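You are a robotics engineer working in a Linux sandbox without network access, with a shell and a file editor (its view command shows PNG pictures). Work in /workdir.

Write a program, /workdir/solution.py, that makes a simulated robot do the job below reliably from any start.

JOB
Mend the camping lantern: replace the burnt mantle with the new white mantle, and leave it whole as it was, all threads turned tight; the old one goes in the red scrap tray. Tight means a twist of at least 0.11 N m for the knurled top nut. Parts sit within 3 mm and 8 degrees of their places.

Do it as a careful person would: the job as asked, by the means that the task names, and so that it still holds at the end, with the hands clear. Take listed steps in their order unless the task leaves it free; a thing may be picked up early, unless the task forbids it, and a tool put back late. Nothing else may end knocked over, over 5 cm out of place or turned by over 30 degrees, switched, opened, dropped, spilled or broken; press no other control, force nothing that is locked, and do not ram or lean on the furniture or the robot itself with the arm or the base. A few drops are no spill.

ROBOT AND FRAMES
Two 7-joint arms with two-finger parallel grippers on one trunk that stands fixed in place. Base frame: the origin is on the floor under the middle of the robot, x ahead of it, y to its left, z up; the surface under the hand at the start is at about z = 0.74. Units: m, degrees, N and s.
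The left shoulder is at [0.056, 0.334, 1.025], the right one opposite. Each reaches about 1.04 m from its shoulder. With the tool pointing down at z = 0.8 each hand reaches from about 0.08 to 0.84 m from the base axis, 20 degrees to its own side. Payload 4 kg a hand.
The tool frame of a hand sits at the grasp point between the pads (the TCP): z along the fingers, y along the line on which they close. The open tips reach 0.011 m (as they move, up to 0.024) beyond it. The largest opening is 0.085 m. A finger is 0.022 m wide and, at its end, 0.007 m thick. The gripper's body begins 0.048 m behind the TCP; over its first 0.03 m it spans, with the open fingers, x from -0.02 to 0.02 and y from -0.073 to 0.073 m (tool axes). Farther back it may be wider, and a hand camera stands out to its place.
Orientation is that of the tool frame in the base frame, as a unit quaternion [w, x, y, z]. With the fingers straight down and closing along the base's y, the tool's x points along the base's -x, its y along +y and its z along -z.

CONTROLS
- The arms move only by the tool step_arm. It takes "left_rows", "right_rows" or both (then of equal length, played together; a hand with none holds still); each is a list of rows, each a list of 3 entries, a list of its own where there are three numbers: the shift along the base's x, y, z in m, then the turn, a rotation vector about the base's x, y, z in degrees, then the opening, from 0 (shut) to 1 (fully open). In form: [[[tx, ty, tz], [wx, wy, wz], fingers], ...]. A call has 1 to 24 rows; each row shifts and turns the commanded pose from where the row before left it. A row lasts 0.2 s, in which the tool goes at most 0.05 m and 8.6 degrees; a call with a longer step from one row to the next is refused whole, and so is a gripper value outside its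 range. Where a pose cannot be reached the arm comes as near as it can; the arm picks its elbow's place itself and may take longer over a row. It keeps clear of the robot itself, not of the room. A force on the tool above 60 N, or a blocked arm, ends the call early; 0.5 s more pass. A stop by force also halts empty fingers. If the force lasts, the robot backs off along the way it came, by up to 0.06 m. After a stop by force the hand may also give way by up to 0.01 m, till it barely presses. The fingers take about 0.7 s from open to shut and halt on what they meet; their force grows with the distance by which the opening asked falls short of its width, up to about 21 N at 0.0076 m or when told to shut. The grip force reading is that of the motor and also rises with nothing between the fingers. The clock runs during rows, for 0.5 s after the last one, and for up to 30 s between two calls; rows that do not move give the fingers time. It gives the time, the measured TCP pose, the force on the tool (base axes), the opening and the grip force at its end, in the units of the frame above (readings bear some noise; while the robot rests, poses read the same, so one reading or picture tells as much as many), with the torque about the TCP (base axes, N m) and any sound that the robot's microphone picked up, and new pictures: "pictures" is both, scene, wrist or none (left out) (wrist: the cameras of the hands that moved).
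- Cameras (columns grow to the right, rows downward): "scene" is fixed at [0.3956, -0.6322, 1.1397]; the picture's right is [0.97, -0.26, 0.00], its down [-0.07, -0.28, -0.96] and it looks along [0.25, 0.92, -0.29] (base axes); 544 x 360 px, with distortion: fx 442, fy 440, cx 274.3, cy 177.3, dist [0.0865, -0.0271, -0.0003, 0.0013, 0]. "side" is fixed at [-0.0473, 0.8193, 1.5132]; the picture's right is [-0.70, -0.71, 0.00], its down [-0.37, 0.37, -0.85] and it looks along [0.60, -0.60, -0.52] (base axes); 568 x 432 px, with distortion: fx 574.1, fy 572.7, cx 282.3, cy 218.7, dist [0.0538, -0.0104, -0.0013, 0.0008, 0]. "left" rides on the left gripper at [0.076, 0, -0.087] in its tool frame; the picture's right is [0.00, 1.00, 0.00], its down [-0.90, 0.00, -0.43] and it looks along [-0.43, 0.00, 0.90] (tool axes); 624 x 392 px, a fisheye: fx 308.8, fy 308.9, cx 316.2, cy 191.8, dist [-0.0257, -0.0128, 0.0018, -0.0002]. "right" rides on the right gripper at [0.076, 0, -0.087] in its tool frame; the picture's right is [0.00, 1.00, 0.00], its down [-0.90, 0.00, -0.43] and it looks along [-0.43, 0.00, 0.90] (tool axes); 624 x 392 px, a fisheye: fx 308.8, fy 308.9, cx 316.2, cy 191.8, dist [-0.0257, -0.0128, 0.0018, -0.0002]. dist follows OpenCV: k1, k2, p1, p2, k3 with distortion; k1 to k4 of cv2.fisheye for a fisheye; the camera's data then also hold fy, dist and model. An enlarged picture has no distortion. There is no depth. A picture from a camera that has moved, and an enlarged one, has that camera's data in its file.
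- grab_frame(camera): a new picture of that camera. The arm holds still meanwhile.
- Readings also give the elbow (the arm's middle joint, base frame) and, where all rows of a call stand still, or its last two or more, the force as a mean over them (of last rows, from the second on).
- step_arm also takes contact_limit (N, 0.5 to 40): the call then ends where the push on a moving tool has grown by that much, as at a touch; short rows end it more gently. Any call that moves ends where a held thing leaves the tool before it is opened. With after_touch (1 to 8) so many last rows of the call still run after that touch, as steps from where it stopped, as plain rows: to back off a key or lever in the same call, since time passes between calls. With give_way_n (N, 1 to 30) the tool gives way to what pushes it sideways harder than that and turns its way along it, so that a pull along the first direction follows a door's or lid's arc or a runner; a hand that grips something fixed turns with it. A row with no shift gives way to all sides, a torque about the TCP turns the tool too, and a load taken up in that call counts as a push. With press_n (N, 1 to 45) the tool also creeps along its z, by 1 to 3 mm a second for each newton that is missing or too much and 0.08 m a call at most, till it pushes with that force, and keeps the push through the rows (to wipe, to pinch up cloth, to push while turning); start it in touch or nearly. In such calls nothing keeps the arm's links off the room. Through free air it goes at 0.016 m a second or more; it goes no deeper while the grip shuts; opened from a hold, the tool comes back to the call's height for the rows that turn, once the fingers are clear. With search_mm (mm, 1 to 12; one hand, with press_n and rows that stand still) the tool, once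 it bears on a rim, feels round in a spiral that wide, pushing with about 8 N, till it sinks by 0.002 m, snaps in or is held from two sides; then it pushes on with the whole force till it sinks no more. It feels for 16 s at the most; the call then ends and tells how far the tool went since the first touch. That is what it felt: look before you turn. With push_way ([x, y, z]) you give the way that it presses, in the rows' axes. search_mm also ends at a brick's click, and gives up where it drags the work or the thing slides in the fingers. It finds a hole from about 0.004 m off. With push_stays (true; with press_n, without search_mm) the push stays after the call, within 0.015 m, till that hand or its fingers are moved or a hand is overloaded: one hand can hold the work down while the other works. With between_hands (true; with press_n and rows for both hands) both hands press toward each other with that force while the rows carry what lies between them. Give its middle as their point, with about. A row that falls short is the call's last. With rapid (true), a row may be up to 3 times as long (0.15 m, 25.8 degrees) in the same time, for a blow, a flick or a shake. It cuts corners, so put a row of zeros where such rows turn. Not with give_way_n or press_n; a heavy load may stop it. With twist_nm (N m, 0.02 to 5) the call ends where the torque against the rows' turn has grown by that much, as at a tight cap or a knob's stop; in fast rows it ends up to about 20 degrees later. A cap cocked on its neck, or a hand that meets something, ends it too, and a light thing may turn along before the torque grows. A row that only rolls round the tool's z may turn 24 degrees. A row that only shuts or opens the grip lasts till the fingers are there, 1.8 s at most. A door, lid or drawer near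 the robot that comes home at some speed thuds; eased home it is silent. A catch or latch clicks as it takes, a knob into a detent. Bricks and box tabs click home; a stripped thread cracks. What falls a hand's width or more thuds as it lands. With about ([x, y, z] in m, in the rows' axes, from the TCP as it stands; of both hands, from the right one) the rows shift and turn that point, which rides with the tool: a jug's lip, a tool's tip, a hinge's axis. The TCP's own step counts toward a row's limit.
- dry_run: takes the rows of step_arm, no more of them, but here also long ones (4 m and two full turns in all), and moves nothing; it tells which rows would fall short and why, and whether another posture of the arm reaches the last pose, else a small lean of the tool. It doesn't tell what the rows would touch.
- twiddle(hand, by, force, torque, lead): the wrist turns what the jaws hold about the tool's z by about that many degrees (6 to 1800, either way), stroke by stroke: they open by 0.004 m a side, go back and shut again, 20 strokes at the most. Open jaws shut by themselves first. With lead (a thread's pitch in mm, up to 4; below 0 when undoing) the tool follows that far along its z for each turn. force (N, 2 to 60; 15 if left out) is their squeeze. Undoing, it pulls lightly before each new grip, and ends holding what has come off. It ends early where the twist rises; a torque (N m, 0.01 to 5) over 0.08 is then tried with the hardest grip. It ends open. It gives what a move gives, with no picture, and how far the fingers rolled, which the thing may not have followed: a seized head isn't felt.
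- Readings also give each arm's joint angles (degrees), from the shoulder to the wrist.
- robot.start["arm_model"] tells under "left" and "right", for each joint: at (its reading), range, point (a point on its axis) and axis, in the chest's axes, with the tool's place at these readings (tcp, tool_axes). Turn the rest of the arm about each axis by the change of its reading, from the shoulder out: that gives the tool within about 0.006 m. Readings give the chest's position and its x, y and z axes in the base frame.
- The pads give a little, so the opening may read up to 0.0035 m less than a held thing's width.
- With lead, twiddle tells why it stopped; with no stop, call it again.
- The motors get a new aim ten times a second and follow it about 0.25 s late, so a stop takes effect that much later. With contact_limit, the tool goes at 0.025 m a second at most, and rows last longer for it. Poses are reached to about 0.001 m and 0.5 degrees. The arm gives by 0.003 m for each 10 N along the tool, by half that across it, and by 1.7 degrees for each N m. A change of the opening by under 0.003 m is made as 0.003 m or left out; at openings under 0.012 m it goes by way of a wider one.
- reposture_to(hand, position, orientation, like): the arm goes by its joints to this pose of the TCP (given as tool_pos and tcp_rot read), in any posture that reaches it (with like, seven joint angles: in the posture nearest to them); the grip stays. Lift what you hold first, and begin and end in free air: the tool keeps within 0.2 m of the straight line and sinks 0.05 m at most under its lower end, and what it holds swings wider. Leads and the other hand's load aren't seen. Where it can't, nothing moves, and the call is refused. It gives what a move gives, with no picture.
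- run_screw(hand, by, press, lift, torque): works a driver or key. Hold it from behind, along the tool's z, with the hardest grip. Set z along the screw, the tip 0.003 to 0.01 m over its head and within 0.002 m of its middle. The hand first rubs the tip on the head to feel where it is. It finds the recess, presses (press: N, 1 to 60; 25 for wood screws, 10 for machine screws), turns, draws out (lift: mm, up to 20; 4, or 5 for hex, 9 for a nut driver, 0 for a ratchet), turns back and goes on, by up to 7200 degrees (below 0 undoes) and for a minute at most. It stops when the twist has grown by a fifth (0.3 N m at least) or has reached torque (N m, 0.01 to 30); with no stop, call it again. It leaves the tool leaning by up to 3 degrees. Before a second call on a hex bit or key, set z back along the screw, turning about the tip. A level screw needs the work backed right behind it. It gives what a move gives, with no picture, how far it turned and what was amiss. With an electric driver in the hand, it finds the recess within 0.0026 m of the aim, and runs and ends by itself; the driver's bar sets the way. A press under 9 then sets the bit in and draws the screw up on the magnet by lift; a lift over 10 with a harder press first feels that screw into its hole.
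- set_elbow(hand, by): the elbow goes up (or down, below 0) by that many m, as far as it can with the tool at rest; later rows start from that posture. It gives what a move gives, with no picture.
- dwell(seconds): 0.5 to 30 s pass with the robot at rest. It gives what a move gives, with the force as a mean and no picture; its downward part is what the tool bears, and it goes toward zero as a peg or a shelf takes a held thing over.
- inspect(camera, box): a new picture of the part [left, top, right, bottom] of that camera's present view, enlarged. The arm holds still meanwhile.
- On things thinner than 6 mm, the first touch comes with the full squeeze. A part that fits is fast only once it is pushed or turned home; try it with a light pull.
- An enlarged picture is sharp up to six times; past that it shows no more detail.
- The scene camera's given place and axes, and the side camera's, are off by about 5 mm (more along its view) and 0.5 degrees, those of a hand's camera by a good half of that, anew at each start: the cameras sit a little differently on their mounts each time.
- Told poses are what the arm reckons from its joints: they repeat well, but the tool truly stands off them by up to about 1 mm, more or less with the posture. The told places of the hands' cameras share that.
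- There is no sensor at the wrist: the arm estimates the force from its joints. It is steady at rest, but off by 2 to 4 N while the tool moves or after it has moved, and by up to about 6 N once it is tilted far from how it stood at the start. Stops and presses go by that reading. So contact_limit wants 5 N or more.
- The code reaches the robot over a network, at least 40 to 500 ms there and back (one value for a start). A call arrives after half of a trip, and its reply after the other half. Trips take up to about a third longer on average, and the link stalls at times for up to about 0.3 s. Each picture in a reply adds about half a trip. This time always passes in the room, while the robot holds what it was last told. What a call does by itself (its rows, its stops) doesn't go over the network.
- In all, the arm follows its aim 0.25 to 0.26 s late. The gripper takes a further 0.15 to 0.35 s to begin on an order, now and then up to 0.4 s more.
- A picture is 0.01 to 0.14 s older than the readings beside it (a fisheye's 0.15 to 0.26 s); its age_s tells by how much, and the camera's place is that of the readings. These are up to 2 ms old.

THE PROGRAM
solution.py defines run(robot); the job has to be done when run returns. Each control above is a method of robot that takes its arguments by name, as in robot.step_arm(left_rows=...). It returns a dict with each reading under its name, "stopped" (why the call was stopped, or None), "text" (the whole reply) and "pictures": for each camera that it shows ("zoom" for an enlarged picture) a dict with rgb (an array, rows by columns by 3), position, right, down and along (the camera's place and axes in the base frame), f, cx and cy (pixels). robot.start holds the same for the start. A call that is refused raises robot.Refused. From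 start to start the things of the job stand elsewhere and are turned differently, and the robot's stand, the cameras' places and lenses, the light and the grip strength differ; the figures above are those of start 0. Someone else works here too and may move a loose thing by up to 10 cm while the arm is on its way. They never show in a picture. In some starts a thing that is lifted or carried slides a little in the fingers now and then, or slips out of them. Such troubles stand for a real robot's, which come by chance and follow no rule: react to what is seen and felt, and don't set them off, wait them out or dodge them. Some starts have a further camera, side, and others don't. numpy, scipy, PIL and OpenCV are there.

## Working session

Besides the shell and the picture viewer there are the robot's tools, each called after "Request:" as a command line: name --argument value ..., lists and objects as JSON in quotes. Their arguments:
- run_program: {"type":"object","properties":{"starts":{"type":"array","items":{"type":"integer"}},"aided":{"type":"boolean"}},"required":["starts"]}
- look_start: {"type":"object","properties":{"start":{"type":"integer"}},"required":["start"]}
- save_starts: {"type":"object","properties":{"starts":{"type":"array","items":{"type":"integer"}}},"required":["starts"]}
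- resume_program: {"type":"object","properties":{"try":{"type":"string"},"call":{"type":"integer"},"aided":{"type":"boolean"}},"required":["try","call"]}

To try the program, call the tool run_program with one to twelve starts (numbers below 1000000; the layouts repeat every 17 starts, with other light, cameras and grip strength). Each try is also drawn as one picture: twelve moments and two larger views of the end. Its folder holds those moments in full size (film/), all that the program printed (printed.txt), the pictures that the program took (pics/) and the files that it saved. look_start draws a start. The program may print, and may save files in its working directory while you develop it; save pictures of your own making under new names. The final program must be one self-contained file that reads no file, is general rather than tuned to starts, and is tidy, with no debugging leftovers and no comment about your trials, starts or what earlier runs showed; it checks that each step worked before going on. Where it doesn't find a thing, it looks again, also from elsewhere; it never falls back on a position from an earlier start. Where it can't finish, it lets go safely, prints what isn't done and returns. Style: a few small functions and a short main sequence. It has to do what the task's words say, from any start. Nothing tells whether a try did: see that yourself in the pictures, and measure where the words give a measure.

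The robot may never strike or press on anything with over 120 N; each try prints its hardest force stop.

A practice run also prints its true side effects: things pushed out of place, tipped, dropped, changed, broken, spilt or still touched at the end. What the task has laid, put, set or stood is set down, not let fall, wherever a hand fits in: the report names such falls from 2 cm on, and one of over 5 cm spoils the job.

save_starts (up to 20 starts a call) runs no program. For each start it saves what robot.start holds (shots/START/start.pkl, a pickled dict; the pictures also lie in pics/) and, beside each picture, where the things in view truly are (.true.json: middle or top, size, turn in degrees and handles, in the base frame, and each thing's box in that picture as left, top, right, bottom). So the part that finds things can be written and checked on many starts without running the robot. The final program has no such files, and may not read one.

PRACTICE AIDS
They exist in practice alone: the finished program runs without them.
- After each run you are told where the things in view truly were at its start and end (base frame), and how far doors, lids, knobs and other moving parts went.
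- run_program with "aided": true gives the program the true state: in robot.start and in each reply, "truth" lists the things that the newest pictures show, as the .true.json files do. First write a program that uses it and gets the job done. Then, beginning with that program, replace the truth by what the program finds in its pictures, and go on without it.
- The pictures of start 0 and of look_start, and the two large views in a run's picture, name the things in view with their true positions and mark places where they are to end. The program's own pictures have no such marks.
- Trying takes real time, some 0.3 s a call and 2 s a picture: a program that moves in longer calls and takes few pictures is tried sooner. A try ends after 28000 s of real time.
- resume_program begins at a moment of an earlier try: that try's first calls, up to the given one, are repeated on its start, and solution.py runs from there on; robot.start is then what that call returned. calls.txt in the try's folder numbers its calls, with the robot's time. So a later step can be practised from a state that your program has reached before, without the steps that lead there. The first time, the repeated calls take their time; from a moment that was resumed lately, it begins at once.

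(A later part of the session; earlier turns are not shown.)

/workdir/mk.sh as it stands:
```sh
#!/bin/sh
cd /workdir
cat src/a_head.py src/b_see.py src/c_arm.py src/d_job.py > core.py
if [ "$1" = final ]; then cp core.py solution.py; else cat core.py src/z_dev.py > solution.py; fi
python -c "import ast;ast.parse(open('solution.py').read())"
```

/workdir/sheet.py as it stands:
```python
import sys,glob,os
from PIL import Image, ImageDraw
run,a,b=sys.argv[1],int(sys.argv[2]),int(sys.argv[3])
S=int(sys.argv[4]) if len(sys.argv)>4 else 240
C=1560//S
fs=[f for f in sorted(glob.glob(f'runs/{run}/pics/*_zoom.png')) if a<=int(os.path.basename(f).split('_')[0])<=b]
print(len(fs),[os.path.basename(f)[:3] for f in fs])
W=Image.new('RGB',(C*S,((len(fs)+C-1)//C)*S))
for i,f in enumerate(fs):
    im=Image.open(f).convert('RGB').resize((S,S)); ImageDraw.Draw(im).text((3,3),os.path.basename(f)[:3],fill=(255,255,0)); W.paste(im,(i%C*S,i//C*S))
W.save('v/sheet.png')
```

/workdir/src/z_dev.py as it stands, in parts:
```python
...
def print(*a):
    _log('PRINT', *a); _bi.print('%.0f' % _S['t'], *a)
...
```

```bash
cd /workdir && for s in 126 129; do echo "=== $s"; awk '/take globe/{n++} n>=2{p=1} /mount top nut/{p=0} p' runs/024_start$s/log.txt | cut -c1-170; done
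```

```text
=== 126
 204  522.8 take globe
 204  522.8   turn yaw 15
 208  529.3   spot globe span 20 sc 0.73 [441. 200. 740.] d [-0.1 -0.1] err [-0. -0.] T(441 200 740.0 t0 y-49) 
 211  533.4   spot globe span 4 sc 0.69 [440.8 200.3 740. ] d [-0.2  0.4] err [-0.2  0.3] T(441 200 740.0 t0 y-49) 
 213  536.0   note_hold [ 0.1 -0.  37.8] w 55.7
 216  543.0   spot globe span 4 sc 0.61 [704.6 147.9 908.8] d [0. 0.] err [ 0.6 -1.1] T(704 149 909.0 t0 y-49) 
 216  543.0   check_hold [ 0.1 -0.  37.8] w 55.7
 217  543.0   spot lantern base span 8 sc 0.83 [704.1 147.7 740. ] d [ 0.5 -0.6] err [ 1.1 -0.3] T(703 148 740.0 t0 y-48) 
 221  555.6   stop left [704.8 147.8 855.9] [0.0, -0.2, 1.4] stopped in row 9 (left hand): the force on the too 
 221  555.6 let_go 
 224  559.5   spot globe span 10 sc 0.75 [704.9 147.9 800. ] d [0.1 0. ] err [-0.1 -0.1] T(705 148 800.0 t0 y-49) 
 224  559.5 take heat shield
 224  559.5   turn yaw 30
 228  566.0   spot heat shield span 20 sc 0.76 [539.9 320.1 740. ] d [0.1 0. ] err [-0.1  0.1] T(540 320 740.0 t0 y-47) 
 231  569.5   spot heat shield span 4 sc 0.75 [539.7 320.2 740. ] d [-0.2  0.1] err [-0.3  0.2] T(540 320 740.0 t0 y-47) 
 233  571.6   note_hold [ 0.1  0.1 16.2] w 17.7
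 236  578.2   spot heat shield span 4 sc 0.70 [703.  147.  909.5] d [-0.  -0.1] err [0. 0.] T(703 147 909.0 t0 y-47) 
 236  578.2   check_hold [ 0.2  0.  16.2] w 17.7
 237  578.2   spot lantern base span 8 sc 0.84 [703.5 148.2 740. ] d [-0.5  0.5] err [0.5 0.2] T(703 148 740.0 t0 y-48) 
 240  586.3   stop left [704.6 148.  884.4] [-1.2, 1.4, 3.1] stopped in row 9 (left hand): the force on the too 
 240  586.3 let_go 
 243  589.8   spot heat shield span 10 sc 0.69 [704.1 147.7 850. ] d [-0.4 -0.3] err [ 0.1 -0.3] T(704 148 850.0 t0 y-38) 
 243  589.8 take hood
 243  589.8   turn yaw 30
 247  595.8   spot hood span 20 sc 0.87 [660.3 300.7 740. ] d [0.3 0. ] err [ 0.3 -0.3] T(660 301 740.0 t0 y-48) 
 250  599.3   spot hood span 4 sc 0.87 [659.8 300.7 740. ] d [-0.5 -0. ] err [-0.2 -0.3] T(660 301 740.0 t0 y-48) 
 252  601.6   note_hold [-0.   0.  21.4] w 31.2
 255  607.3   spot hood span 4 sc 0.80 [702.9 148.7 908.4] d [-0. -0.] err [-0.1 -0.3] T(703 149 909.0 t0 y-48) 
 255  607.3   check_hold [-0.   0.  21.4] w 31.2
 256  607.3   spot lantern base span 8 sc 0.84 [703.5 148.2 740. ] d [-0.  -0.1] err [0.5 0.2] T(703 148 740.0 t0 y-48) 
 259  614.4   stop left [703.5 149.  903.4] [-2.5, 2.2, 2.1] stopped in row 9 (left hand): the force on the too 
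 259  614.4 let_go 
 262  617.9   spot hood span 10 sc 0.88 [703.6 148.8 864. ] d [ 0.1 -0.3] err [ 0.6 -0.2] T(703 149 864.0 t0 y-47) 
 262  617.9 take top nut
 262  617.9   turn yaw 15
 266  624.0   spot top nut span 20 sc 0.67 [560.5 199.9 740. ] d [0.2 0.2] err [ 0.5 -0.1] T(560 200 740.0 t0 y-43) 
 269  627.6   spot top nut span 4 sc 0.59 [560.3 199.8 740. ] d [-0.2 -0.1] err [ 0.3 -0.2] T(560 200 740.0 t0 y-43) 
 271  629.9   note_hold [0.4 0.1 7.2] w 21.7
 274  635.6   spot top nut span 4 sc 0.43 [703.  148.7 914.1] d [ 0. -0.] err [-0.  -0.3] T(703 149 914.0 t0 y-44) 
 274  635.6   check_hold [0.4 0.  7.2] w 21.7
 275  635.6   spot lantern base span 8 sc 0.76 [703.6 148.8 740. ] d [0.1 0.6] err [0.6 0.8] T(703 148 740.0 t0 y-48) 
 277  640.0   stop left [703.7 148.3 919.8] [-2.3, 1.1, 2.1] stopped in row 5 (left hand): the force on the too 
 277  640.0 let_go 
 280  643.3   spot top nut span 10 sc 0.61 [702.9 148.1 895. ] d [-0.4 -0.1] err [-0.1  0.1] T(703 148 895.0 t0 y-44) 
 280  643.3 hold_tank 
 287  655.8   knob -138 true -138.0
 292  671.1   stop right [698.7  93.6 795. ] [0.9, -1.3, -1.3] stopped in row 9 (right hand): the force on the to 
 296  677.8   spot top nut span 7 sc 0.64 [703.3 147.9 895. ] d [ 0.4 -0.2] err [ 0.3 -0.1] T(703 148 895.0 t0 y-44) 
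 298  681.3   spot top nut span 7 sc 0.60 [703.1 147.8 895. ] d [ 0.1 -0.3] err [ 0.1 -0.2] T(703 148 895.0 t0 y-44) 
 298  681.3   nut [703.1 148.  894.7] T(703 148 895.0 t0 y-44)
 300  744.0 TWIDDLE {'hand': 'left', 'by': 900, 'lead': np.int64(1), 'force': 30, 'torque': 0.14} [702.3 148.1 919.5] [-0.9, -1.2, 0.4] ['fingers rolled: 810.0', 'strokes
 303  750.8   spot top nut span 7 sc 0.56 [704.5 147.5 894.7] d [ 1.4 -0.5] err [ 1.5 -0.5] T(703 148 892.0 t0 y-133) 
 305  754.3   spot top nut span 7 sc 0.55 [703.  146.6 894.7] d [-0.1 -1.4] err [-0.  -1.4] T(703 148 892.0 t0 y-133) 
 305  754.3   nut [703.1 147.8 892.4] T(703 148 892.0 t0 y-133)
 307  817.3 TWIDDLE {'hand': 'left', 'by': 900, 'lead': np.int64(1), 'force': 30, 'torque': 0.14} [702.4 148.  917.2] [-0.6, 1.1, 1.6] ['fingers rolled: 810.0', 'strokes:
 310  824.0   spot top nut span 7 sc 0.54 [704.6 148.1 892.4] d [1.6 0.2] err [1.6 0.1] T(703 148 890.0 t0 y138) 
 312  827.5   spot top nut span 7 sc 0.56 [703.3 147.  892.4] d [ 0.2 -0.9] err [ 0.3 -1. ] T(703 148 890.0 t0 y138) 
 312  827.5   nut [703.3 148.3 890.2] T(703 148 890.0 t0 y138)
 314  881.8 TWIDDLE {'hand': 'left', 'by': 900, 'lead': np.int64(1), 'force': 30, 'torque': 0.14} [703.2 148.6 916.4] [-1.1, 0.7, 1.0] ['fingers rolled: 463.0', 'strokes:
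 317  884.9   spot top nut span 7 sc 0.58 [704.1 147.9 890.2] d [ 0.8 -0.4] err [ 1.1 -0.1] T(703 148 889.0 t0 y27) 
 319  888.4   spot top nut span 7 sc 0.59 [703.4 147.4 890.2] d [ 0.1 -0.9] err [ 0.4 -0.6] T(703 148 889.0 t0 y27) 
 319  888.4   nut [703.4 148.1 889.1] T(703 148 889.0 t0 y27)
 319  888.4 leave_tank 
 326  903.5 PRINT The lantern is mended.
 326  903.5 leave_tank 
 332  912.5 END nutT(703 148 889.0 t0 y27) hoodT(704 149 864.0 t0 y-47) shieldT(704 148 850.0 t0 y-38) globeT(705 148 800.0 t0 y-49) burntT(693 -121 744.0 t0 y-52) whiteT
=== 129
 228  550.0 take globe
 228  550.0   turn yaw 30
 232  556.1   spot globe span 20 sc 0.73 [521.5 359.7 740. ] d [0.1 0. ] err [ 0.5 -0.3] T(521 360 740.0 t0 y-106) 
 235  560.1   spot globe span 4 sc 0.69 [521.2 359.6 740. ] d [-0.4 -0.2] err [ 0.2 -0.4] T(521 360 740.0 t0 y-106) 
 238  563.9   note_hold [-0.4  0.2 39.1] w 53.5
 241  570.4   spot globe span 4 sc 0.42 [675.  172.7 908. ] d [-1.1 -0.7] err [-1.  -1.3] T(676 174 905.0 t0 y-105) 
 241  570.4 PRINT Trying again: the globe slid in the fingers.
 241  570.4 leave_tank 
 244  580.6   stop left [419.  219.6 800.1] [2.3, -1.0, 2.1] stopped in row 16 (left hand): the force on the to 
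 244  580.6 let_go 
 247  583.8   spot globe span 10 sc 0.73 [419.8 219.6 740. ] d [0.4 0.1] err [-0.2 -0.4] T(420 220 740.0 t0 y-105) 
 253  594.1 take globe
 253  594.1   turn yaw 15
 257  600.0   spot globe span 20 sc 0.78 [419.6 219.4 740. ] d [-0.2 -0.2] err [-0.4 -0.6] T(420 220 740.0 t0 y-105) 
 260  604.0   spot globe span 4 sc 0.66 [419.6 219.3 740. ] d [-0.  -0.1] err [-0.4 -0.7] T(420 220 740.0 t0 y-105) 
 262  606.2   note_hold [ 0.5 -0.3 37.6] w 55.4
 265  613.0   spot globe span 4 sc 0.58 [675.5 173.4 908.5] d [-0.1  0.4] err [ 0.5 -0.6] T(675 174 909.0 t0 y-105) 
 265  613.0   check_hold [ 0.5  0.1 37.6] w 55.4
 266  613.0   spot lantern base span 8 sc 0.86 [675.9 173.4 740. ] d [ 0.2 -0.5] err [ 0.9 -0.6] T(675 174 740.0 t0 y-106) 
 270  624.3   stop left [676.9 173.2 861.3] [1.1, 0.9, -0.2] stopped in row 8 (left hand): the force on the too 
 273  628.5   spot globe span 4 sc 0.52 [674.4 172.9 910.2] d [-1.  -0.5] err [-0.6 -1.1] T(675 174 909.0 t0 y-110) 
 273  628.5 PRINT Trying again: the globe slid in the fingers.
 273  628.5 leave_tank 
 276  638.8   stop left [519.5 360.6 796.2] [1.3, 0.4, 3.1] stopped in row 16 (left hand): the force on the to 
 276  638.8 let_go 
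 279  642.0   spot globe span 10 sc 0.72 [519.2 360.3 740. ] d [-0.1 -0.2] err [0.2 0.3] T(519 360 740.0 t0 y-110) 
 285  651.6 take globe
 285  651.6   turn yaw 30
 289  657.3   spot globe span 20 sc 0.74 [519.  360.3 740. ] d [-0.1  0. ] err [0.  0.3] T(519 360 740.0 t0 y-110) 
 292  661.3   spot globe span 4 sc 0.73 [519.1 360.6 740. ] d [0.1 0.2] err [0.1 0.6] T(519 360 740.0 t0 y-110) 
 294  664.0   note_hold [ 0.  -0.  38.2] w 54.8
 297  670.5   spot globe span 4 sc 0.60 [676.6 173.7 909. ] d [0. 0.] err [ 0.6 -0.3] T(676 174 909.0 t0 y-110) 
 297  670.5   check_hold [ 0.  -0.  38.2] w 54.8
 298  670.5   spot lantern base span 8 sc 0.82 [675.7 173.7 740. ] d [-0.2  0.3] err [ 0.7 -0.3] T(675 174 740.0 t0 y-106) 
 302  682.3   stop left [676.6 174.2 856. ] [2.3, 0.2, 2.4] stopped in row 9 (left hand): the force on the too 
 302  682.3 let_go 
 305  686.1   spot globe span 10 sc 0.75 [676.2 174.1 800. ] d [-0.4 -0.2] err [0.2 0.1] T(676 174 800.0 t0 y-109) 
 305  686.1 take heat shield
 305  686.1   turn yaw 15
 309  692.1   spot heat shield span 20 sc 0.72 [499.4 119.3 740. ] d [-0.2 -0.1] err [ 0.4 -0.7] T(499 120 740.0 t0 y-96) 
 312  695.5   spot heat shield span 4 sc 0.77 [499.6 119.8 740. ] d [0.2 0.5] err [ 0.6 -0.2] T(499 120 740.0 t0 y-96) 
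 315  698.8   note_hold [ 0.6 -0.1 17.1] w 16.8
 318  704.7   spot heat shield span 4 sc 0.71 [674.8 173.4 907.7] d [0.1 0. ] err [ 0.8 -0.6] T(674 174 908.0 t0 y-97) 
 318  704.7   check_hold [ 0.5 -0.1 17.1] w 16.8
 319  704.7   spot lantern base span 8 sc 0.86 [675.7 174.  740. ] d [0.  0.3] err [ 0.7 -0. ] T(675 174 740.0 t0 y-106) 
 322  712.4 let_go 
 326  717.3   spot heat shield span 10 sc 0.66 [675.9 173.8 850. ] d [-0.4  0.2] err [-0.1 -0.2] T(676 174 850.0 t0 y-97) 
 326  717.3 take hood
 326  717.3   turn yaw 15
 330  723.0   spot hood span 20 sc 0.88 [541.2 240.2 740. ] d [-0.2  0. ] err [ 0.2 -0.8] T(541 241 740.0 t0 y-96) 
 333  726.3   spot hood span 4 sc 0.88 [541.3 240.4 740. ] d [0.1 0.2] err [ 0.3 -0.6] T(541 241 740.0 t0 y-96) 
 336  729.5   note_hold [ 0.4 -0.  20.2] w 29.7
 339  734.9   spot hood span 4 sc 0.83 [675.3 173.8 909.4] d [ 0.  -0.1] err [ 0.3 -0.2] T(675 174 909.0 t0 y-96) 
 339  734.9   check_hold [ 0.4 -0.1 20.2] w 29.7
 340  734.9   spot lantern base span 8 sc 0.86 [675.6 174.2 740. ] d [-0.1  0.2] err [0.6 0.2] T(675 174 740.0 t0 y-106) 
 343  741.5   stop left [676.7 174.2 902.2] [1.3, -1.0, 1.5] stopped in row 8 (left hand): the force on the too 
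 343  741.5 let_go 
 346  744.6   spot hood span 10 sc 0.89 [676.1 174.2 864. ] d [-0.2  0.2] err [0.1 0.2] T(676 174 864.0 t0 y-97) 
 346  744.6 take top nut
 346  744.6   turn yaw 30
 350  750.5   spot top nut span 20 sc 0.66 [639.7 319.1 740. ] d [-0.2 -0. ] err [0.7 0.1] T(639 319 740.0 t0 y-45) 
 353  754.1   spot top nut span 4 sc 0.55 [639.7 319.2 740. ] d [0.1 0.1] err [0.7 0.2] T(639 319 740.0 t0 y-45) 
 355  756.2   note_hold [-0.2  0.   7.1] w 21.1
 358  761.7   spot top nut span 4 sc 0.51 [675.7 174.  914.3] d [0. 0.] err [ 0.7 -0. ] T(675 174 914.0 t0 y-44) 
 358  761.7   check_hold [-0.3  0.1  7.1] w 21.1
 359  761.7   spot lantern base span 8 sc 0.77 [675.7 173.4 740. ] d [ 0.1 -0.7] err [ 0.7 -0.6] T(675 174 740.0 t0 y-106) 
 361  765.5   stop left [677.2 172.9 919.5] [0.6, -1.3, 1.4] stopped in row 5 (left hand): the force on the too 
 361  765.5 let_go 
 364  768.5   spot top nut span 10 sc 0.64 [677.3 173.  895. ] d [-0.1 -0.1] err [ 0.3 -0. ] T(677 173 895.0 t0 y-42) 
 364  768.5 hold_tank 
 371  781.1   knob 164 true 164.0
 376  796.3   stop right [627.4 145.6 793.6] [0.6, -0.7, 0.3] stopped in row 9 (right hand): the force on the to 
 380  802.9   spot top nut span 7 sc 0.58 [677.8 173.  895. ] d [ 0.5 -0. ] err [ 0.8 -0. ] T(677 173 895.0 t0 y-42) 
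 382  807.1   spot top nut span 7 sc 0.62 [677.4 172.9 895. ] d [ 0.1 -0.1] err [ 0.4 -0.1] T(677 173 895.0 t0 y-42) 
 382  807.1   nut [677.4 173.1 894.5] T(677 173 895.0 t0 y-42)
 384  869.7 TWIDDLE {'hand': 'left', 'by': 900, 'lead': np.int64(1), 'force': 30, 'torque': 0.14} [677.8 173.3 918.8] [1.5, -1.5, 0.1] ['fingers rolled: 810.0', 'strokes:
 387  876.3   spot top nut span 7 sc 0.52 [678.9 172.7 894.5] d [ 1.5 -0.4] err [ 1.9 -0.3] T(677 173 892.0 t0 y-127) 
 389  879.9   spot top nut span 7 sc 0.56 [677.4 171.9 894.5] d [-0.  -1.2] err [ 0.4 -1.1] T(677 173 892.0 t0 y-127) 
 389  879.9   nut [677.5 173.  892.5] T(677 173 892.0 t0 y-127)
 391  942.6 TWIDDLE {'hand': 'left', 'by': 900, 'lead': np.int64(1), 'force': 30, 'torque': 0.14} [678.  173.1 917.1] [4.0, -0.7, -0.1] ['fingers rolled: 820.0', 'strokes
 394  949.5   spot top nut span 7 sc 0.51 [679.4 172.8 892.5] d [ 1.9 -0.2] err [ 2.4 -0.2] T(677 173 890.0 t0 y138) 
 396  952.9   spot top nut span 7 sc 0.56 [677.7 172.  892.5] d [ 0.3 -1. ] err [-0.3 -1. ] T(678 173 890.0 t0 y138) 
 396  952.9   nut [677.8 173.1 890.2] T(678 173 890.0 t0 y138)
 398 1006.8 TWIDDLE {'hand': 'left', 'by': 900, 'lead': np.int64(1), 'force': 30, 'torque': 0.14} [678.  173.4 916. ] [0.1, -1.1, -1.7] ['fingers rolled: 473.0', 'strokes
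 401 1009.8   spot top nut span 7 sc 0.54 [679.  173.1 890.2] d [1.2 0. ] err [1.  0.1] T(678 173 889.0 t0 y27) 
 403 1013.2   spot top nut span 7 sc 0.56 [678.1 172.4 890.2] d [ 0.2 -0.7] err [ 0.1 -0.6] T(678 173 889.0 t0 y27) 
 403 1013.2   nut [678.  173.3 888.7] T(678 173 889.0 t0 y27)
 403 1013.2 leave_tank 
 410 1026.7 PRINT The lantern is mended.
 410 1026.7 leave_tank 
 416 1035.9 END nutT(678 173 889.0 t0 y27) hoodT(677 174 864.0 t0 y-98) shieldT(676 174 850.0 t0 y-97) globeT(678 174 800.0 t0 y-109) burntT(647 5 744.0 t0 y-100) whiteT(
```

```bash
cd /workdir && echo 126; sed -n '262,335p' runs/023_start126/calls.txt | tr '\n' ';'; echo; echo 129; sed -n '160,212p' runs/023_start129/calls.txt | tr '\n' ';'; echo; echo 127;  sed -n '170,380p' runs/023_start127/calls.txt | grep -n repost | tr '\n' ';'; cat runs/023_start126/pics/289_zoom.json | cut -c1-600; python sheet.py 023_start127 205 400 195
```

```text
126
262 639.5 s inspect;263 639.8 s inspect;264 641.2 s step_arm;265 644.7 s step_arm;266 646.6 s step_arm;267 647.8 s step_arm;268 648.0 s inspect;269 648.4 s inspect;270 649.8 s step_arm;271 653.1 s step_arm;272 654.9 s step_arm;273 657.1 s step_arm;274 658.2 s step_arm;275 658.4 s inspect;276 658.8 s inspect;277 660.3 s step_arm;278 663.8 s step_arm;279 665.8 s step_arm;280 666.9 s step_arm;281 667.1 s inspect;282 667.5 s inspect;283 669.0 s step_arm;284 672.3 s step_arm;285 674.6 s step_arm;286 676.8 s step_arm;287 678.0 s step_arm;288 678.3 s inspect;289 678.7 s inspect;290 680.1 s step_arm;291 683.2 s step_arm;292 685.1 s step_arm;293 686.2 s step_arm;294 686.5 s inspect;295 686.8 s inspect;296 688.2 s step_arm;297 690.3 s step_arm;298 691.6 s step_arm;299 694.3 s step_arm;300 696.9 s step_arm;301 700.8 s step_arm;302 702.7 s step_arm;303 704.1 s step_arm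;304 704.4 s inspect;305 706.2 s step_arm;306 708.4 s step_arm;307 712.4 s step_arm;308 714.3 s reposture_to;309 715.2 s step_arm;310 716.1 s reposture_to;311 717.9 s step_arm;312 722.1 s step_arm;313 723.8 s step_arm;314 724.0 s inspect;315 725.3 s step_arm;316 727.3 s step_arm;317 727.5 s inspect;318 728.8 s step_arm;319 730.7 s step_arm;320 731.0 s inspect;321 733.8 s step_arm;322 736.7 s step_arm;323 736.9 s inspect;324 737.4 s inspect;325 738.8 s step_arm;326 742.1 s step_arm;327 744.7 s step_arm;328 746.7 s step_arm;329 748.4 s step_arm;330 748.6 s inspect;331 750.5 s step_arm;332 752.5 s step_arm;333 754.2 s step_arm;334 754.5 s inspect;335 755.8 s step_arm;
129
160 433.5 s reposture_to;161 435.4 s step_arm;162 439.0 s step_arm;163 439.2 s inspect;164 439.6 s inspect;165 441.9 s step_arm;166 443.0 s step_arm;167 443.2 s inspect;168 443.5 s inspect;169 444.9 s step_arm;170 448.1 s step_arm;171 449.8 s step_arm;172 451.1 s step_arm;173 454.2 s step_arm;174 455.2 s reposture_to;175 456.1 s step_arm;176 457.1 s reposture_to;177 458.8 s step_arm;178 462.4 s step_arm;179 462.6 s inspect;180 463.0 s inspect;181 465.1 s step_arm;182 466.4 s step_arm;183 466.6 s inspect;184 466.9 s inspect;185 468.2 s step_arm;186 471.4 s step_arm;187 471.6 s inspect;188 472.8 s step_arm;189 474.7 s step_arm;190 474.9 s inspect;191 476.5 s step_arm;192 479.4 s step_arm;193 481.9 s step_arm;194 485.7 s step_arm;195 487.4 s step_arm;196 488.7 s step_arm;197 488.9 s inspect;198 491.0 s step_arm;199 493.3 s step_arm;200 495.4 s step_arm;201 495.6 s inspect;202 495.9 s inspect;203 497.3 s step_arm;204 501.4 s step_arm;205 501.6 s inspect;206 503.4 s step_arm;207 503.6 s inspect;208 505.8 s step_arm;209 509.3 s step_arm;210 511.8 s step_arm;211 515.9 s step_arm;212 517.6 s step_arm;
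127
18:187 526.8 s reposture_to;20:189 528.8 s reposture_to;39:208 575.5 s reposture_to;41:210 577.6 s reposture_to;58:227 618.6 s reposture_to;60:229 620.6 s reposture_to;99:268 723.0 s reposture_to;101:270 725.1 s reposture_to;120:289 773.2 s reposture_to;122:291 775.3 s reposture_to;154:323 844.4 s reposture_to;156:325 846.5 s reposture_to;{"position": [0.6365, 0.1102, 1.0305], "right": [-0.5004, 0.8657, -0.0043], "down": [0.7787, 0.4523, 0.4348], "along": [0.3783, 0.2143, -0.9005], "f": 838.8, "cx": 314.2, "cy": 160.1, "age_s": 0.215}
42 ['205', '208', '211', '221', '222', '225', '228', '244', '245', '248', '250', '264', '265', '268', '270', '286', '289', '308', '309', '312', '314', '330', '331', '334', '335', '337', '342', '345', '347', '350', '356', '367', '370', '372', '375', '376', '383', '387', '390', '392', '396', '397']
```

View /workdir/v/sheet.png

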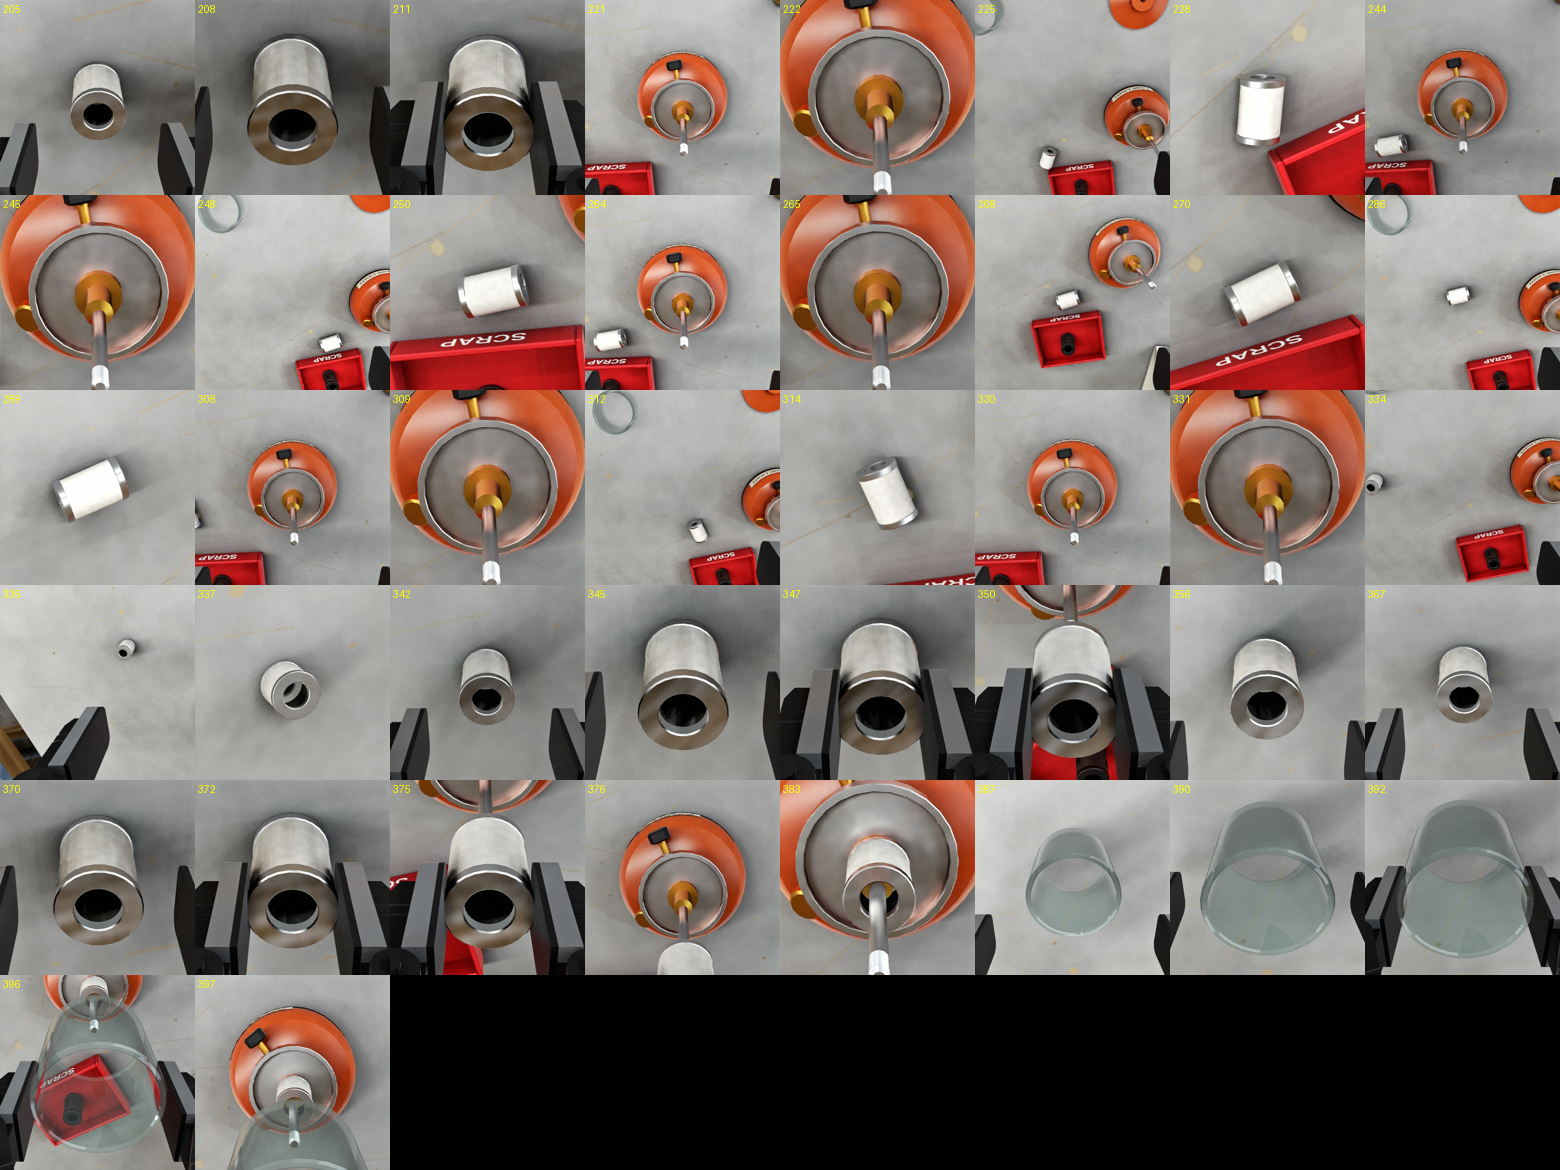

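```bash
cd /workdir && sed -n '186,296p' runs/023_start127/calls.txt | tr '\n' ';' | sed 's/step_arm/s/g'; cat > probe.py <<'E'
import numpy as np
def run(robot):
    s = robot.start
    for h in ('left', 'right'):
        print(h, s[h + '_tool_pos'], s[h + '_tcp_rot'], s[h + '_ft_force'], s[h + '_grip_width'])
    print('stopped', s.get('stopped'))
    seen = {}
    for h in ('left', 'right', 'scene'):
        r = robot.grab_frame(camera=h)
        for t in r.get('truth') or []:
            if 'centre' in t: seen[t['name']] = t
    for t in seen.values():
        print(t['name'], t['centre'], t['tilt'], t['yaw'], t['foot_top_z'])
E
cp probe.py solution.py
```

```text
186 525.0 s s;187 526.8 s reposture_to;188 527.7 s s;189 528.8 s reposture_to;190 531.8 s s;191 535.6 s s;192 535.9 s inspect;193 536.5 s inspect;194 538.0 s s;195 540.4 s s;196 540.7 s inspect;197 549.0 s s;198 549.3 s inspect;199 551.6 s s;200 555.2 s s;201 557.0 s s;202 560.8 s s;203 562.8 s s;204 565.7 s s;205 569.6 s s;206 571.4 s s;207 574.4 s s;208 575.5 s reposture_to;209 576.5 s s;210 577.6 s reposture_to;211 579.8 s s;212 583.7 s s;213 584.0 s inspect;214 584.6 s inspect;215 586.1 s s;216 588.5 s s;217 588.8 s inspect;218 597.7 s s;219 598.0 s inspect;220 600.3 s s;221 603.3 s s;222 605.1 s s;223 608.9 s s;224 610.7 s s;225 613.1 s s;226 616.8 s s;227 618.6 s reposture_to;228 619.6 s s;229 620.6 s reposture_to;230 622.6 s s;231 626.6 s s;232 626.9 s inspect;233 627.4 s inspect;234 629.0 s s;235 631.0 s s;236 631.3 s inspect;237 638.0 s s;238 638.3 s inspect;239 640.6 s s;240 645.8 s s;241 647.6 s s;242 651.6 s s;243 653.6 s s;244 656.6 s s;245 662.2 s s;246 665.0 s s;247 669.1 s s;248 670.9 s s;249 672.8 s s;250 674.6 s s;251 676.8 s s;252 678.8 s s;253 679.1 s inspect;254 687.8 s s;255 688.1 s inspect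;256 690.4 s s;257 696.0 s s;258 699.6 s s;259 700.8 s s;260 702.6 s s;261 706.6 s s;262 708.6 s s;263 710.4 s s;264 713.6 s s;265 715.4 s s;266 717.4 s s;267 721.6 s s;268 723.0 s reposture_to;269 724.0 s s;270 725.1 s reposture_to;271 727.3 s s;272 731.2 s s;273 731.5 s inspect;274 732.1 s inspect;275 733.6 s s;276 736.2 s s;277 736.5 s inspect;278 745.6 s s;279 745.9 s inspect;280 748.2 s s;281 753.2 s s;282 755.0 s s;283 759.0 s s;284 761.0 s s;285 764.0 s s;286 765.8 s s;287 768.2 s s;288 772.0 s s;289 773.2 s reposture_to;290 774.2 s s;291 775.3 s reposture_to;292 777.6 s s;293 781.4 s s;294 781.7 s inspect;295 782.3 s inspect;296 783.8 s s;
```

Request:
resume_program --try "023_start126" --call 265 --aided true

```text
start 126: the program ran to its end; ended at 646 s after 3 calls; force stops 0; side effects: ln shield is still touched; picture: runs/025_start126/film.png
truly, at the start (base frame, m): lantern base middle [0.703, 0.148, 0.818], turned -49.0 degrees; white mantle middle [0.452, 0.009, 0.758], turned -120.0 degrees; lantern globe middle [0.703, 0.148, 0.828], turned -49.0 degrees; heat shield middle [0.703, 0.148, 0.86], turned -49.0 degrees; lantern hood middle [0.703, 0.148, 0.876], turned -49.0 degrees; knurled top nut middle [0.703, 0.148, 0.897], turned -49.0 degrees; burnt mantle middle [0.703, 0.148, 0.824], turned -49.0 degrees; red scrap tray top [0.69, -0.12, 0.744], turned -90.0 degrees; red scrap tray middle [0.69, -0.12, 0.752], turned -90.0 degrees
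truly, at the end (base frame, m): lantern base middle [0.703, 0.148, 0.818], turned -48.0 degrees; white mantle middle [0.704, 0.148, 0.824], turned -120.0 degrees; lantern globe middle [0.705, 0.148, 0.828], turned -48.0 degrees; heat shield middle [0.704, 0.148, 0.878], turned -37.0 degrees; lantern hood middle [0.66, 0.3, 0.752], turned -48.0 degrees; knurled top nut middle [0.56, 0.2, 0.748], turned 79.0 degrees; burnt mantle middle [0.691, -0.122, 0.762], turned -52.0 degrees; red scrap tray top [0.69, -0.12, 0.744], turned -90.0 degrees; lantern leaflet middle [0.921, 0.237, 0.873], turned -91.0 degrees; red scrap tray middle [0.69, -0.12, 0.752], turned -90.0 degrees
left [0.7046, 0.1483, 0.9023] [0.0, -0.259, 0.966, 0.0] [-1.6, 0.7, -0.2] 0.0167
right [0.4401, -0.5, 1.128] [-0.001, 0.707, 0.707, 0.002] [0.5, 1.3, 1.1] 0.0
stopped stopped in row 13 (left hand): the force on the tool changed by as much as was asked; the commanded pose now lies on the row's line, as far along as the tool got
lantern base [0.703, 0.148, 0.818] 0 -48.0 [0.74, 0.895]
white mantle [0.704, 0.148, 0.824] 0 -120.0 [0.806, 0.842]
lantern globe [0.705, 0.148, 0.828] 0 -48.0 [0.8, 0.856]
heat shield [0.704, 0.148, 0.878] 2 -37.0 [0.866, 0.889]
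lantern hood [0.66, 0.3, 0.752] 0 -48.0 [0.74, 0.765]
knurled top nut [0.56, 0.2, 0.748] 0 79.0 [0.74, 0.756]
burnt mantle [0.691, -0.122, 0.762] 0 -52.0 [0.744, 0.78]
lantern leaflet [0.921, 0.237, 0.873] 0 -91.0 [0.74, 1.005]
red scrap tray [0.69, -0.12, 0.752] 0 -90.0 [0.74, 0.764]
```

Request:
resume_program --try "023_start129" --call 170 --aided true

```text
start 129: the program ran to its end; ended at 449 s after 3 calls; force stops 0; side effects: none; picture: runs/026_start129/film.png
truly, at the start (base frame, m): lantern base middle [0.675, 0.174, 0.818], turned -106.0 degrees; white mantle middle [0.504, -0.062, 0.758], turned -25.0 degrees; lantern globe middle [0.675, 0.174, 0.828], turned -106.0 degrees; lantern hood middle [0.675, 0.174, 0.876], turned -106.0 degrees; knurled top nut middle [0.675, 0.174, 0.897], turned -106.0 degrees; burnt mantle middle [0.675, 0.174, 0.824], turned -106.0 degrees; red scrap tray top [0.645, 0.004, 0.744], turned 3.0 degrees; red scrap tray middle [0.645, 0.004, 0.752], turned 3.0 degrees
truly, at the end (base frame, m): lantern base middle [0.675, 0.174, 0.818], turned -106.0 degrees; white mantle middle [0.504, -0.062, 0.758], turned -25.0 degrees; lantern globe middle [0.675, 0.174, 0.828], turned -106.0 degrees; heat shield middle [0.675, 0.174, 0.86], turned -106.0 degrees; lantern hood middle [0.54, 0.24, 0.752], turned -96.0 degrees; knurled top nut middle [0.639, 0.32, 0.748], turned -44.0 degrees; burnt mantle middle [0.675, 0.174, 0.824], turned -106.0 degrees; red scrap tray top [0.645, 0.004, 0.744], turned 3.0 degrees; red scrap tray middle [0.645, 0.004, 0.752], turned 3.0 degrees; lantern leaflet middle [0.895, 0.025, 0.873], turned -98.0 degrees
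left [0.6754, 0.1745, 0.8845] [0.0, -0.13, 0.992, 0.001] [1.8, -0.6, 3.2] 0.0396
right [0.4396, -0.5001, 1.1282] [0.0, 0.707, 0.708, 0.001] [0.1, 0.2, 1.5] 0.0
stopped stopped in row 11 (left hand): the force on the tool changed by as much as was asked; the commanded pose now lies on the row's line, as far along as the tool got
lantern base [0.675, 0.174, 0.818] 0 -106.0 [0.74, 0.895]
white mantle [0.504, -0.062, 0.758] 0 -25.0 [0.74, 0.776]
lantern globe [0.675, 0.174, 0.828] 0 -106.0 [0.8, 0.856]
heat shield [0.675, 0.174, 0.86] 0 -106.0 [0.85, 0.871]
lantern hood [0.54, 0.24, 0.752] 0 -96.0 [0.74, 0.765]
knurled top nut [0.639, 0.32, 0.748] 0 -44.0 [0.74, 0.756]
burnt mantle [0.675, 0.174, 0.824] 0 -106.0 [0.806, 0.842]
red scrap tray [0.645, 0.004, 0.752] 0 3.0 [0.74, 0.764]
lantern leaflet [0.895, 0.025, 0.873] 0 -98.0 [0.74, 1.005]
```

```bash
cd /workdir && ./mk.sh final
```

```text
(no output)
```

```bash
cd /workdir && cat > probe.py <<'E'
import numpy as np
from scipy.spatial.transform import Rotation as Rot
from PIL import Image
def run(robot):
    s = robot.start; h = 'right'
    def show(tag, s):
        r = robot.inspect(camera=h, box=[216, 130, 416, 330])
        Image.fromarray(r['pictures']['zoom']['rgb']).save(tag + '.png')
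        R = Rot.from_quat(s[h + '_tcp_rot'], scalar_first=True); p = np.array(s[h + '_tool_pos'])
        print(tag, p, np.round(R.as_euler('ZYZ', degrees=True)), s[h + '_ft_force'], 'w', s[h + '_grip_width'], 'F', s[h + '_grip_force'], (s.get('stopped') or '')[:60])
        for t in r.get('truth') or []:
            if 'white' in t['name']: print('   ', t['centre'], t['tilt'], t['yaw'], 'in tool', np.round(1e3 * R.inv().apply(t['centre'] - p), 1))
    show('a', s)
    for i in range(2):
        show('b%d' % i, robot.step_arm(right_rows=[[[0, 0, 0.015], [0, 0, 0], 0]] * 2, pictures='none'))
    for i in range(4):
        show('c%d' % i, robot.step_arm(right_rows=[[[0, 0, 0.0], [0, 0, 8 * (-1) ** i], 0]] * 6, pictures='none'))
E
cp probe.py solution.py
```

```text
(no output)
```

Request:
resume_program --try "023_start127" --call 203 --aided true

```text
start 127: the program ran to its end; ended at 578 s after 13 calls; force stops 0; side effects: ln mantle is still touched; picture: runs/027_start127/film.png
truly, at the start (base frame, m): lantern base middle [0.605, -0.112, 0.818], turned -82.0 degrees; white mantle middle [0.565, -0.218, 0.758], turned -66.0 degrees; lantern globe middle [0.605, -0.112, 0.828], turned -82.0 degrees; heat shield middle [0.605, -0.112, 0.86], turned -82.0 degrees; lantern hood middle [0.605, -0.112, 0.876], turned -82.0 degrees; knurled top nut middle [0.605, -0.112, 0.897], turned -82.0 degrees; burnt mantle middle [0.605, -0.112, 0.824], turned -82.0 degrees; red scrap tray top [0.74, -0.22, 0.744], turned -90.0 degrees
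truly, at the end (base frame, m): lantern base middle [0.605, -0.112, 0.818], turned -82.0 degrees; white mantle middle [0.669, -0.279, 0.811], turned 52.0 degrees; lantern globe middle [0.401, -0.32, 0.768], turned -82.0 degrees; heat shield middle [0.5, 0.12, 0.75], turned -82.0 degrees; lantern hood middle [0.421, -0.099, 0.752], turned -83.0 degrees; knurled top nut middle [0.501, 0.0, 0.748], turned -131.0 degrees; burnt mantle middle [0.742, -0.223, 0.762], turned -83.0 degrees; red scrap tray top [0.74, -0.22, 0.744], turned -90.0 degrees; red scrap tray middle [0.74, -0.22, 0.752], turned -90.0 degrees
a [ 0.6683 -0.2776  0.7693] [ 26. 180. 154.] [0.8, -0.3, 0.7] w 0.0359 F 40.9 
    [0.669, -0.278, 0.751] 90 52.0 in tool [ 0.1  0.8 18.3]
b0 [ 0.6681 -0.2772  0.7994] [ 26. 180. 154.] [0.5, 0.4, -0.2] w 0.0359 F 40.8 
    [0.668, -0.278, 0.781] 90 52.0 in tool [-0.7  0.4 18.4]
b1 [ 0.6677 -0.2773  0.8289] [ 26. 180. 154.] [1.1, 0.4, 0.3] w 0.0359 F 40.8 
    [0.668, -0.279, 0.811] 90 52.0 in tool [-1.2  1.3 17.9]
c0 [ 0.6684 -0.2775  0.8287] [ 72. 179. 152.] [0.3, 1.0, 0.6] w 0.0359 F 40.6 
    [0.669, -0.278, 0.811] 90 100.0 in tool [-0.8  0.4 17.7]
c1 [ 0.668  -0.277   0.8287] [-27. 179. 101.] [0.4, 0.1, 0.6] w 0.0359 F 40.8 
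    [0.668, -0.278, 0.811] 90 51.0 in tool [-0.8  0.4 17.7]
c2 [ 0.6685 -0.2781  0.8285] [ 50. 180. 130.] [0.2, -0.4, 0.8] w 0.0359 F 40.0 
    [0.669, -0.279, 0.811] 90 99.0 in tool [-1.1  0.2 17.5]
c3 [ 0.6687 -0.2777  0.8289] [ 26. 180. 154.] [0.3, 0.4, 1.7] w 0.0359 F 40.8 
    [0.669, -0.279, 0.811] 90 52.0 in tool [-0.9  1.  17.9]
```

Request:
resume_program --try "023_start127" --call 262 --aided true

```text
start 127: the program ran to its end; ended at 727 s after 13 calls; force stops 0; side effects: none; picture: runs/028_start127/film.png
truly, at the start (base frame, m): lantern base middle [0.605, -0.112, 0.818], turned -82.0 degrees; white mantle middle [0.565, -0.218, 0.758], turned -66.0 degrees; lantern globe middle [0.605, -0.112, 0.828], turned -82.0 degrees; heat shield middle [0.605, -0.112, 0.86], turned -82.0 degrees; lantern hood middle [0.605, -0.112, 0.876], turned -82.0 degrees; knurled top nut middle [0.605, -0.112, 0.897], turned -82.0 degrees; burnt mantle middle [0.605, -0.112, 0.824], turned -82.0 degrees; red scrap tray top [0.74, -0.22, 0.744], turned -90.0 degrees
truly, at the end (base frame, m): lantern base middle [0.605, -0.112, 0.818], turned -82.0 degrees; white mantle middle [0.529, -0.46, 0.751], turned 99.0 degrees; lantern globe middle [0.401, -0.32, 0.768], turned -82.0 degrees; heat shield middle [0.5, 0.12, 0.75], turned -82.0 degrees; lantern hood middle [0.421, -0.099, 0.752], turned -83.0 degrees; knurled top nut middle [0.501, 0.0, 0.748], turned -131.0 degrees; burnt mantle middle [0.742, -0.223, 0.762], turned -83.0 degrees; red scrap tray top [0.741, -0.22, 0.744], turned -90.0 degrees; red scrap tray middle [0.741, -0.22, 0.752], turned -90.0 degrees
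a [ 0.5524 -0.2765  0.7642] [ 90. 135.   0.] [0.4, -3.9, 6.3] w 0.0 F 32.0 
    [0.529, -0.46, 0.751] 90 99.0 in tool [ 138.8   23.5 -120.8]
b0 [ 0.5525 -0.2757  0.7914] [ 90. 135.   0.] [0.8, -2.3, 1.3] w 0.0 F 31.9 
    [0.529, -0.46, 0.751] 90 99.0 in tool [ 159.    23.3 -101.7]
b1 [ 0.5527 -0.2761  0.8211] [ 90. 135.   0.] [0.9, -1.5, 0.6] w 0.0 F 32.3 
    [0.529, -0.46, 0.751] 90 99.0 in tool [179.7  23.4 -80.4]
c0 [ 0.5528 -0.2762  0.8211] [139. 135.   0.] [-0.5, -1.0, -0.9] w 0.0 F 32.0 
    [0.529, -0.46, 0.751] 90 99.0 in tool [123.7 152.9 -24.1]
c1 [ 0.5522 -0.2764  0.8215] [ 90. 135.   0.] [0.6, -0.6, 1.1] w 0.0 F 31.8 
    [0.529, -0.46, 0.751] 90 99.0 in tool [179.8  23.5 -79.6]
c2 [ 0.5532 -0.2756  0.8216] [138. 135.  -0.] [-0.4, -1.1, 0.1] w 0.0 F 31.7 
    [0.529, -0.46, 0.751] 90 99.0 in tool [124.  153.6 -24.6]
c3 [ 0.5526 -0.2763  0.8208] [ 90. 135.   0.] [0.3, -2.1, 0.7] w 0.0 F 32.1 
    [0.529, -0.46, 0.751] 90 99.0 in tool [179.1  24.2 -80.7]
```

Request:
resume_program --try "023_start127" --call 284 --aided true

```text
start 127: the program ran to its end; ended at 785 s after 13 calls; force stops 0; side effects: none; picture: runs/029_start127/film.png
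truly, at the start (base frame, m): lantern base middle [0.605, -0.112, 0.818], turned -82.0 degrees; white mantle middle [0.565, -0.218, 0.758], turned -66.0 degrees; lantern globe middle [0.605, -0.112, 0.828], turned -82.0 degrees; heat shield middle [0.605, -0.112, 0.86], turned -82.0 degrees; lantern hood middle [0.605, -0.112, 0.876], turned -82.0 degrees; knurled top nut middle [0.605, -0.112, 0.897], turned -82.0 degrees; burnt mantle middle [0.605, -0.112, 0.824], turned -82.0 degrees; red scrap tray top [0.74, -0.22, 0.744], turned -90.0 degrees
truly, at the end (base frame, m): lantern base middle [0.605, -0.112, 0.818], turned -82.0 degrees; white mantle middle [0.529, -0.46, 0.751], turned 99.0 degrees; lantern globe middle [0.401, -0.32, 0.768], turned -82.0 degrees; heat shield middle [0.5, 0.12, 0.75], turned -82.0 degrees; lantern hood middle [0.421, -0.099, 0.752], turned -83.0 degrees; knurled top nut middle [0.501, 0.0, 0.748], turned -131.0 degrees; burnt mantle middle [0.742, -0.223, 0.762], turned -83.0 degrees; red scrap tray top [0.741, -0.22, 0.744], turned -90.0 degrees; red scrap tray middle [0.741, -0.22, 0.752], turned -90.0 degrees
a [ 0.6314 -0.2483  0.7687] [-56. 180. 109.] [1.2, 0.3, 1.4] w 0.0 F 33.1 
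    [0.529, -0.46, 0.751] 90 99.0 in tool [-153.9  177.7   18.2]
b0 [ 0.6315 -0.248   0.7983] [-64. 180. 101.] [-0.5, 0.6, -0.1] w 0.0 F 33.0 
    [0.529, -0.46, 0.751] 90 99.0 in tool [-154.1  177.8   48.2]
b1 [ 0.6309 -0.248   0.8284] [-56. 180. 109.] [0.4, -0.1, -0.1] w 0.0 F 33.0 
    [0.529, -0.46, 0.751] 90 99.0 in tool [-153.6  177.9   77.9]
c0 [ 0.6315 -0.2483  0.8289] [-32. 179.  85.] [0.3, 0.2, 0.5] w 0.0 F 32.8 
    [0.529, -0.46, 0.751] 90 99.0 in tool [-235.1    4.    78.1]
c1 [ 0.6313 -0.2475  0.828 ] [-82. 180.  82.] [0.7, -0.1, 0.2] w 0.0 F 32.8 
    [0.529, -0.46, 0.751] 90 99.0 in tool [-153.9  178.2   78.2]
c2 [ 0.6313 -0.2479  0.8287] [-32. 179.  85.] [-0.9, -1.6, 0.7] w 0.0 F 32.8 
    [0.529, -0.46, 0.751] 90 99.0 in tool [-235.4    4.7   77.9]
c3 [ 0.631  -0.2484  0.8283] [-109.  180.   56.] [0.5, -0.2, 1.1] w 0.0 F 32.7 
    [0.529, -0.46, 0.751] 90 99.0 in tool [-152.5  178.2   78.3]
```

```bash
cd /workdir && ./mk.sh final && ls runs | tail -4
```

```text
026_start129
027_start127
028_start127
029_start127
```

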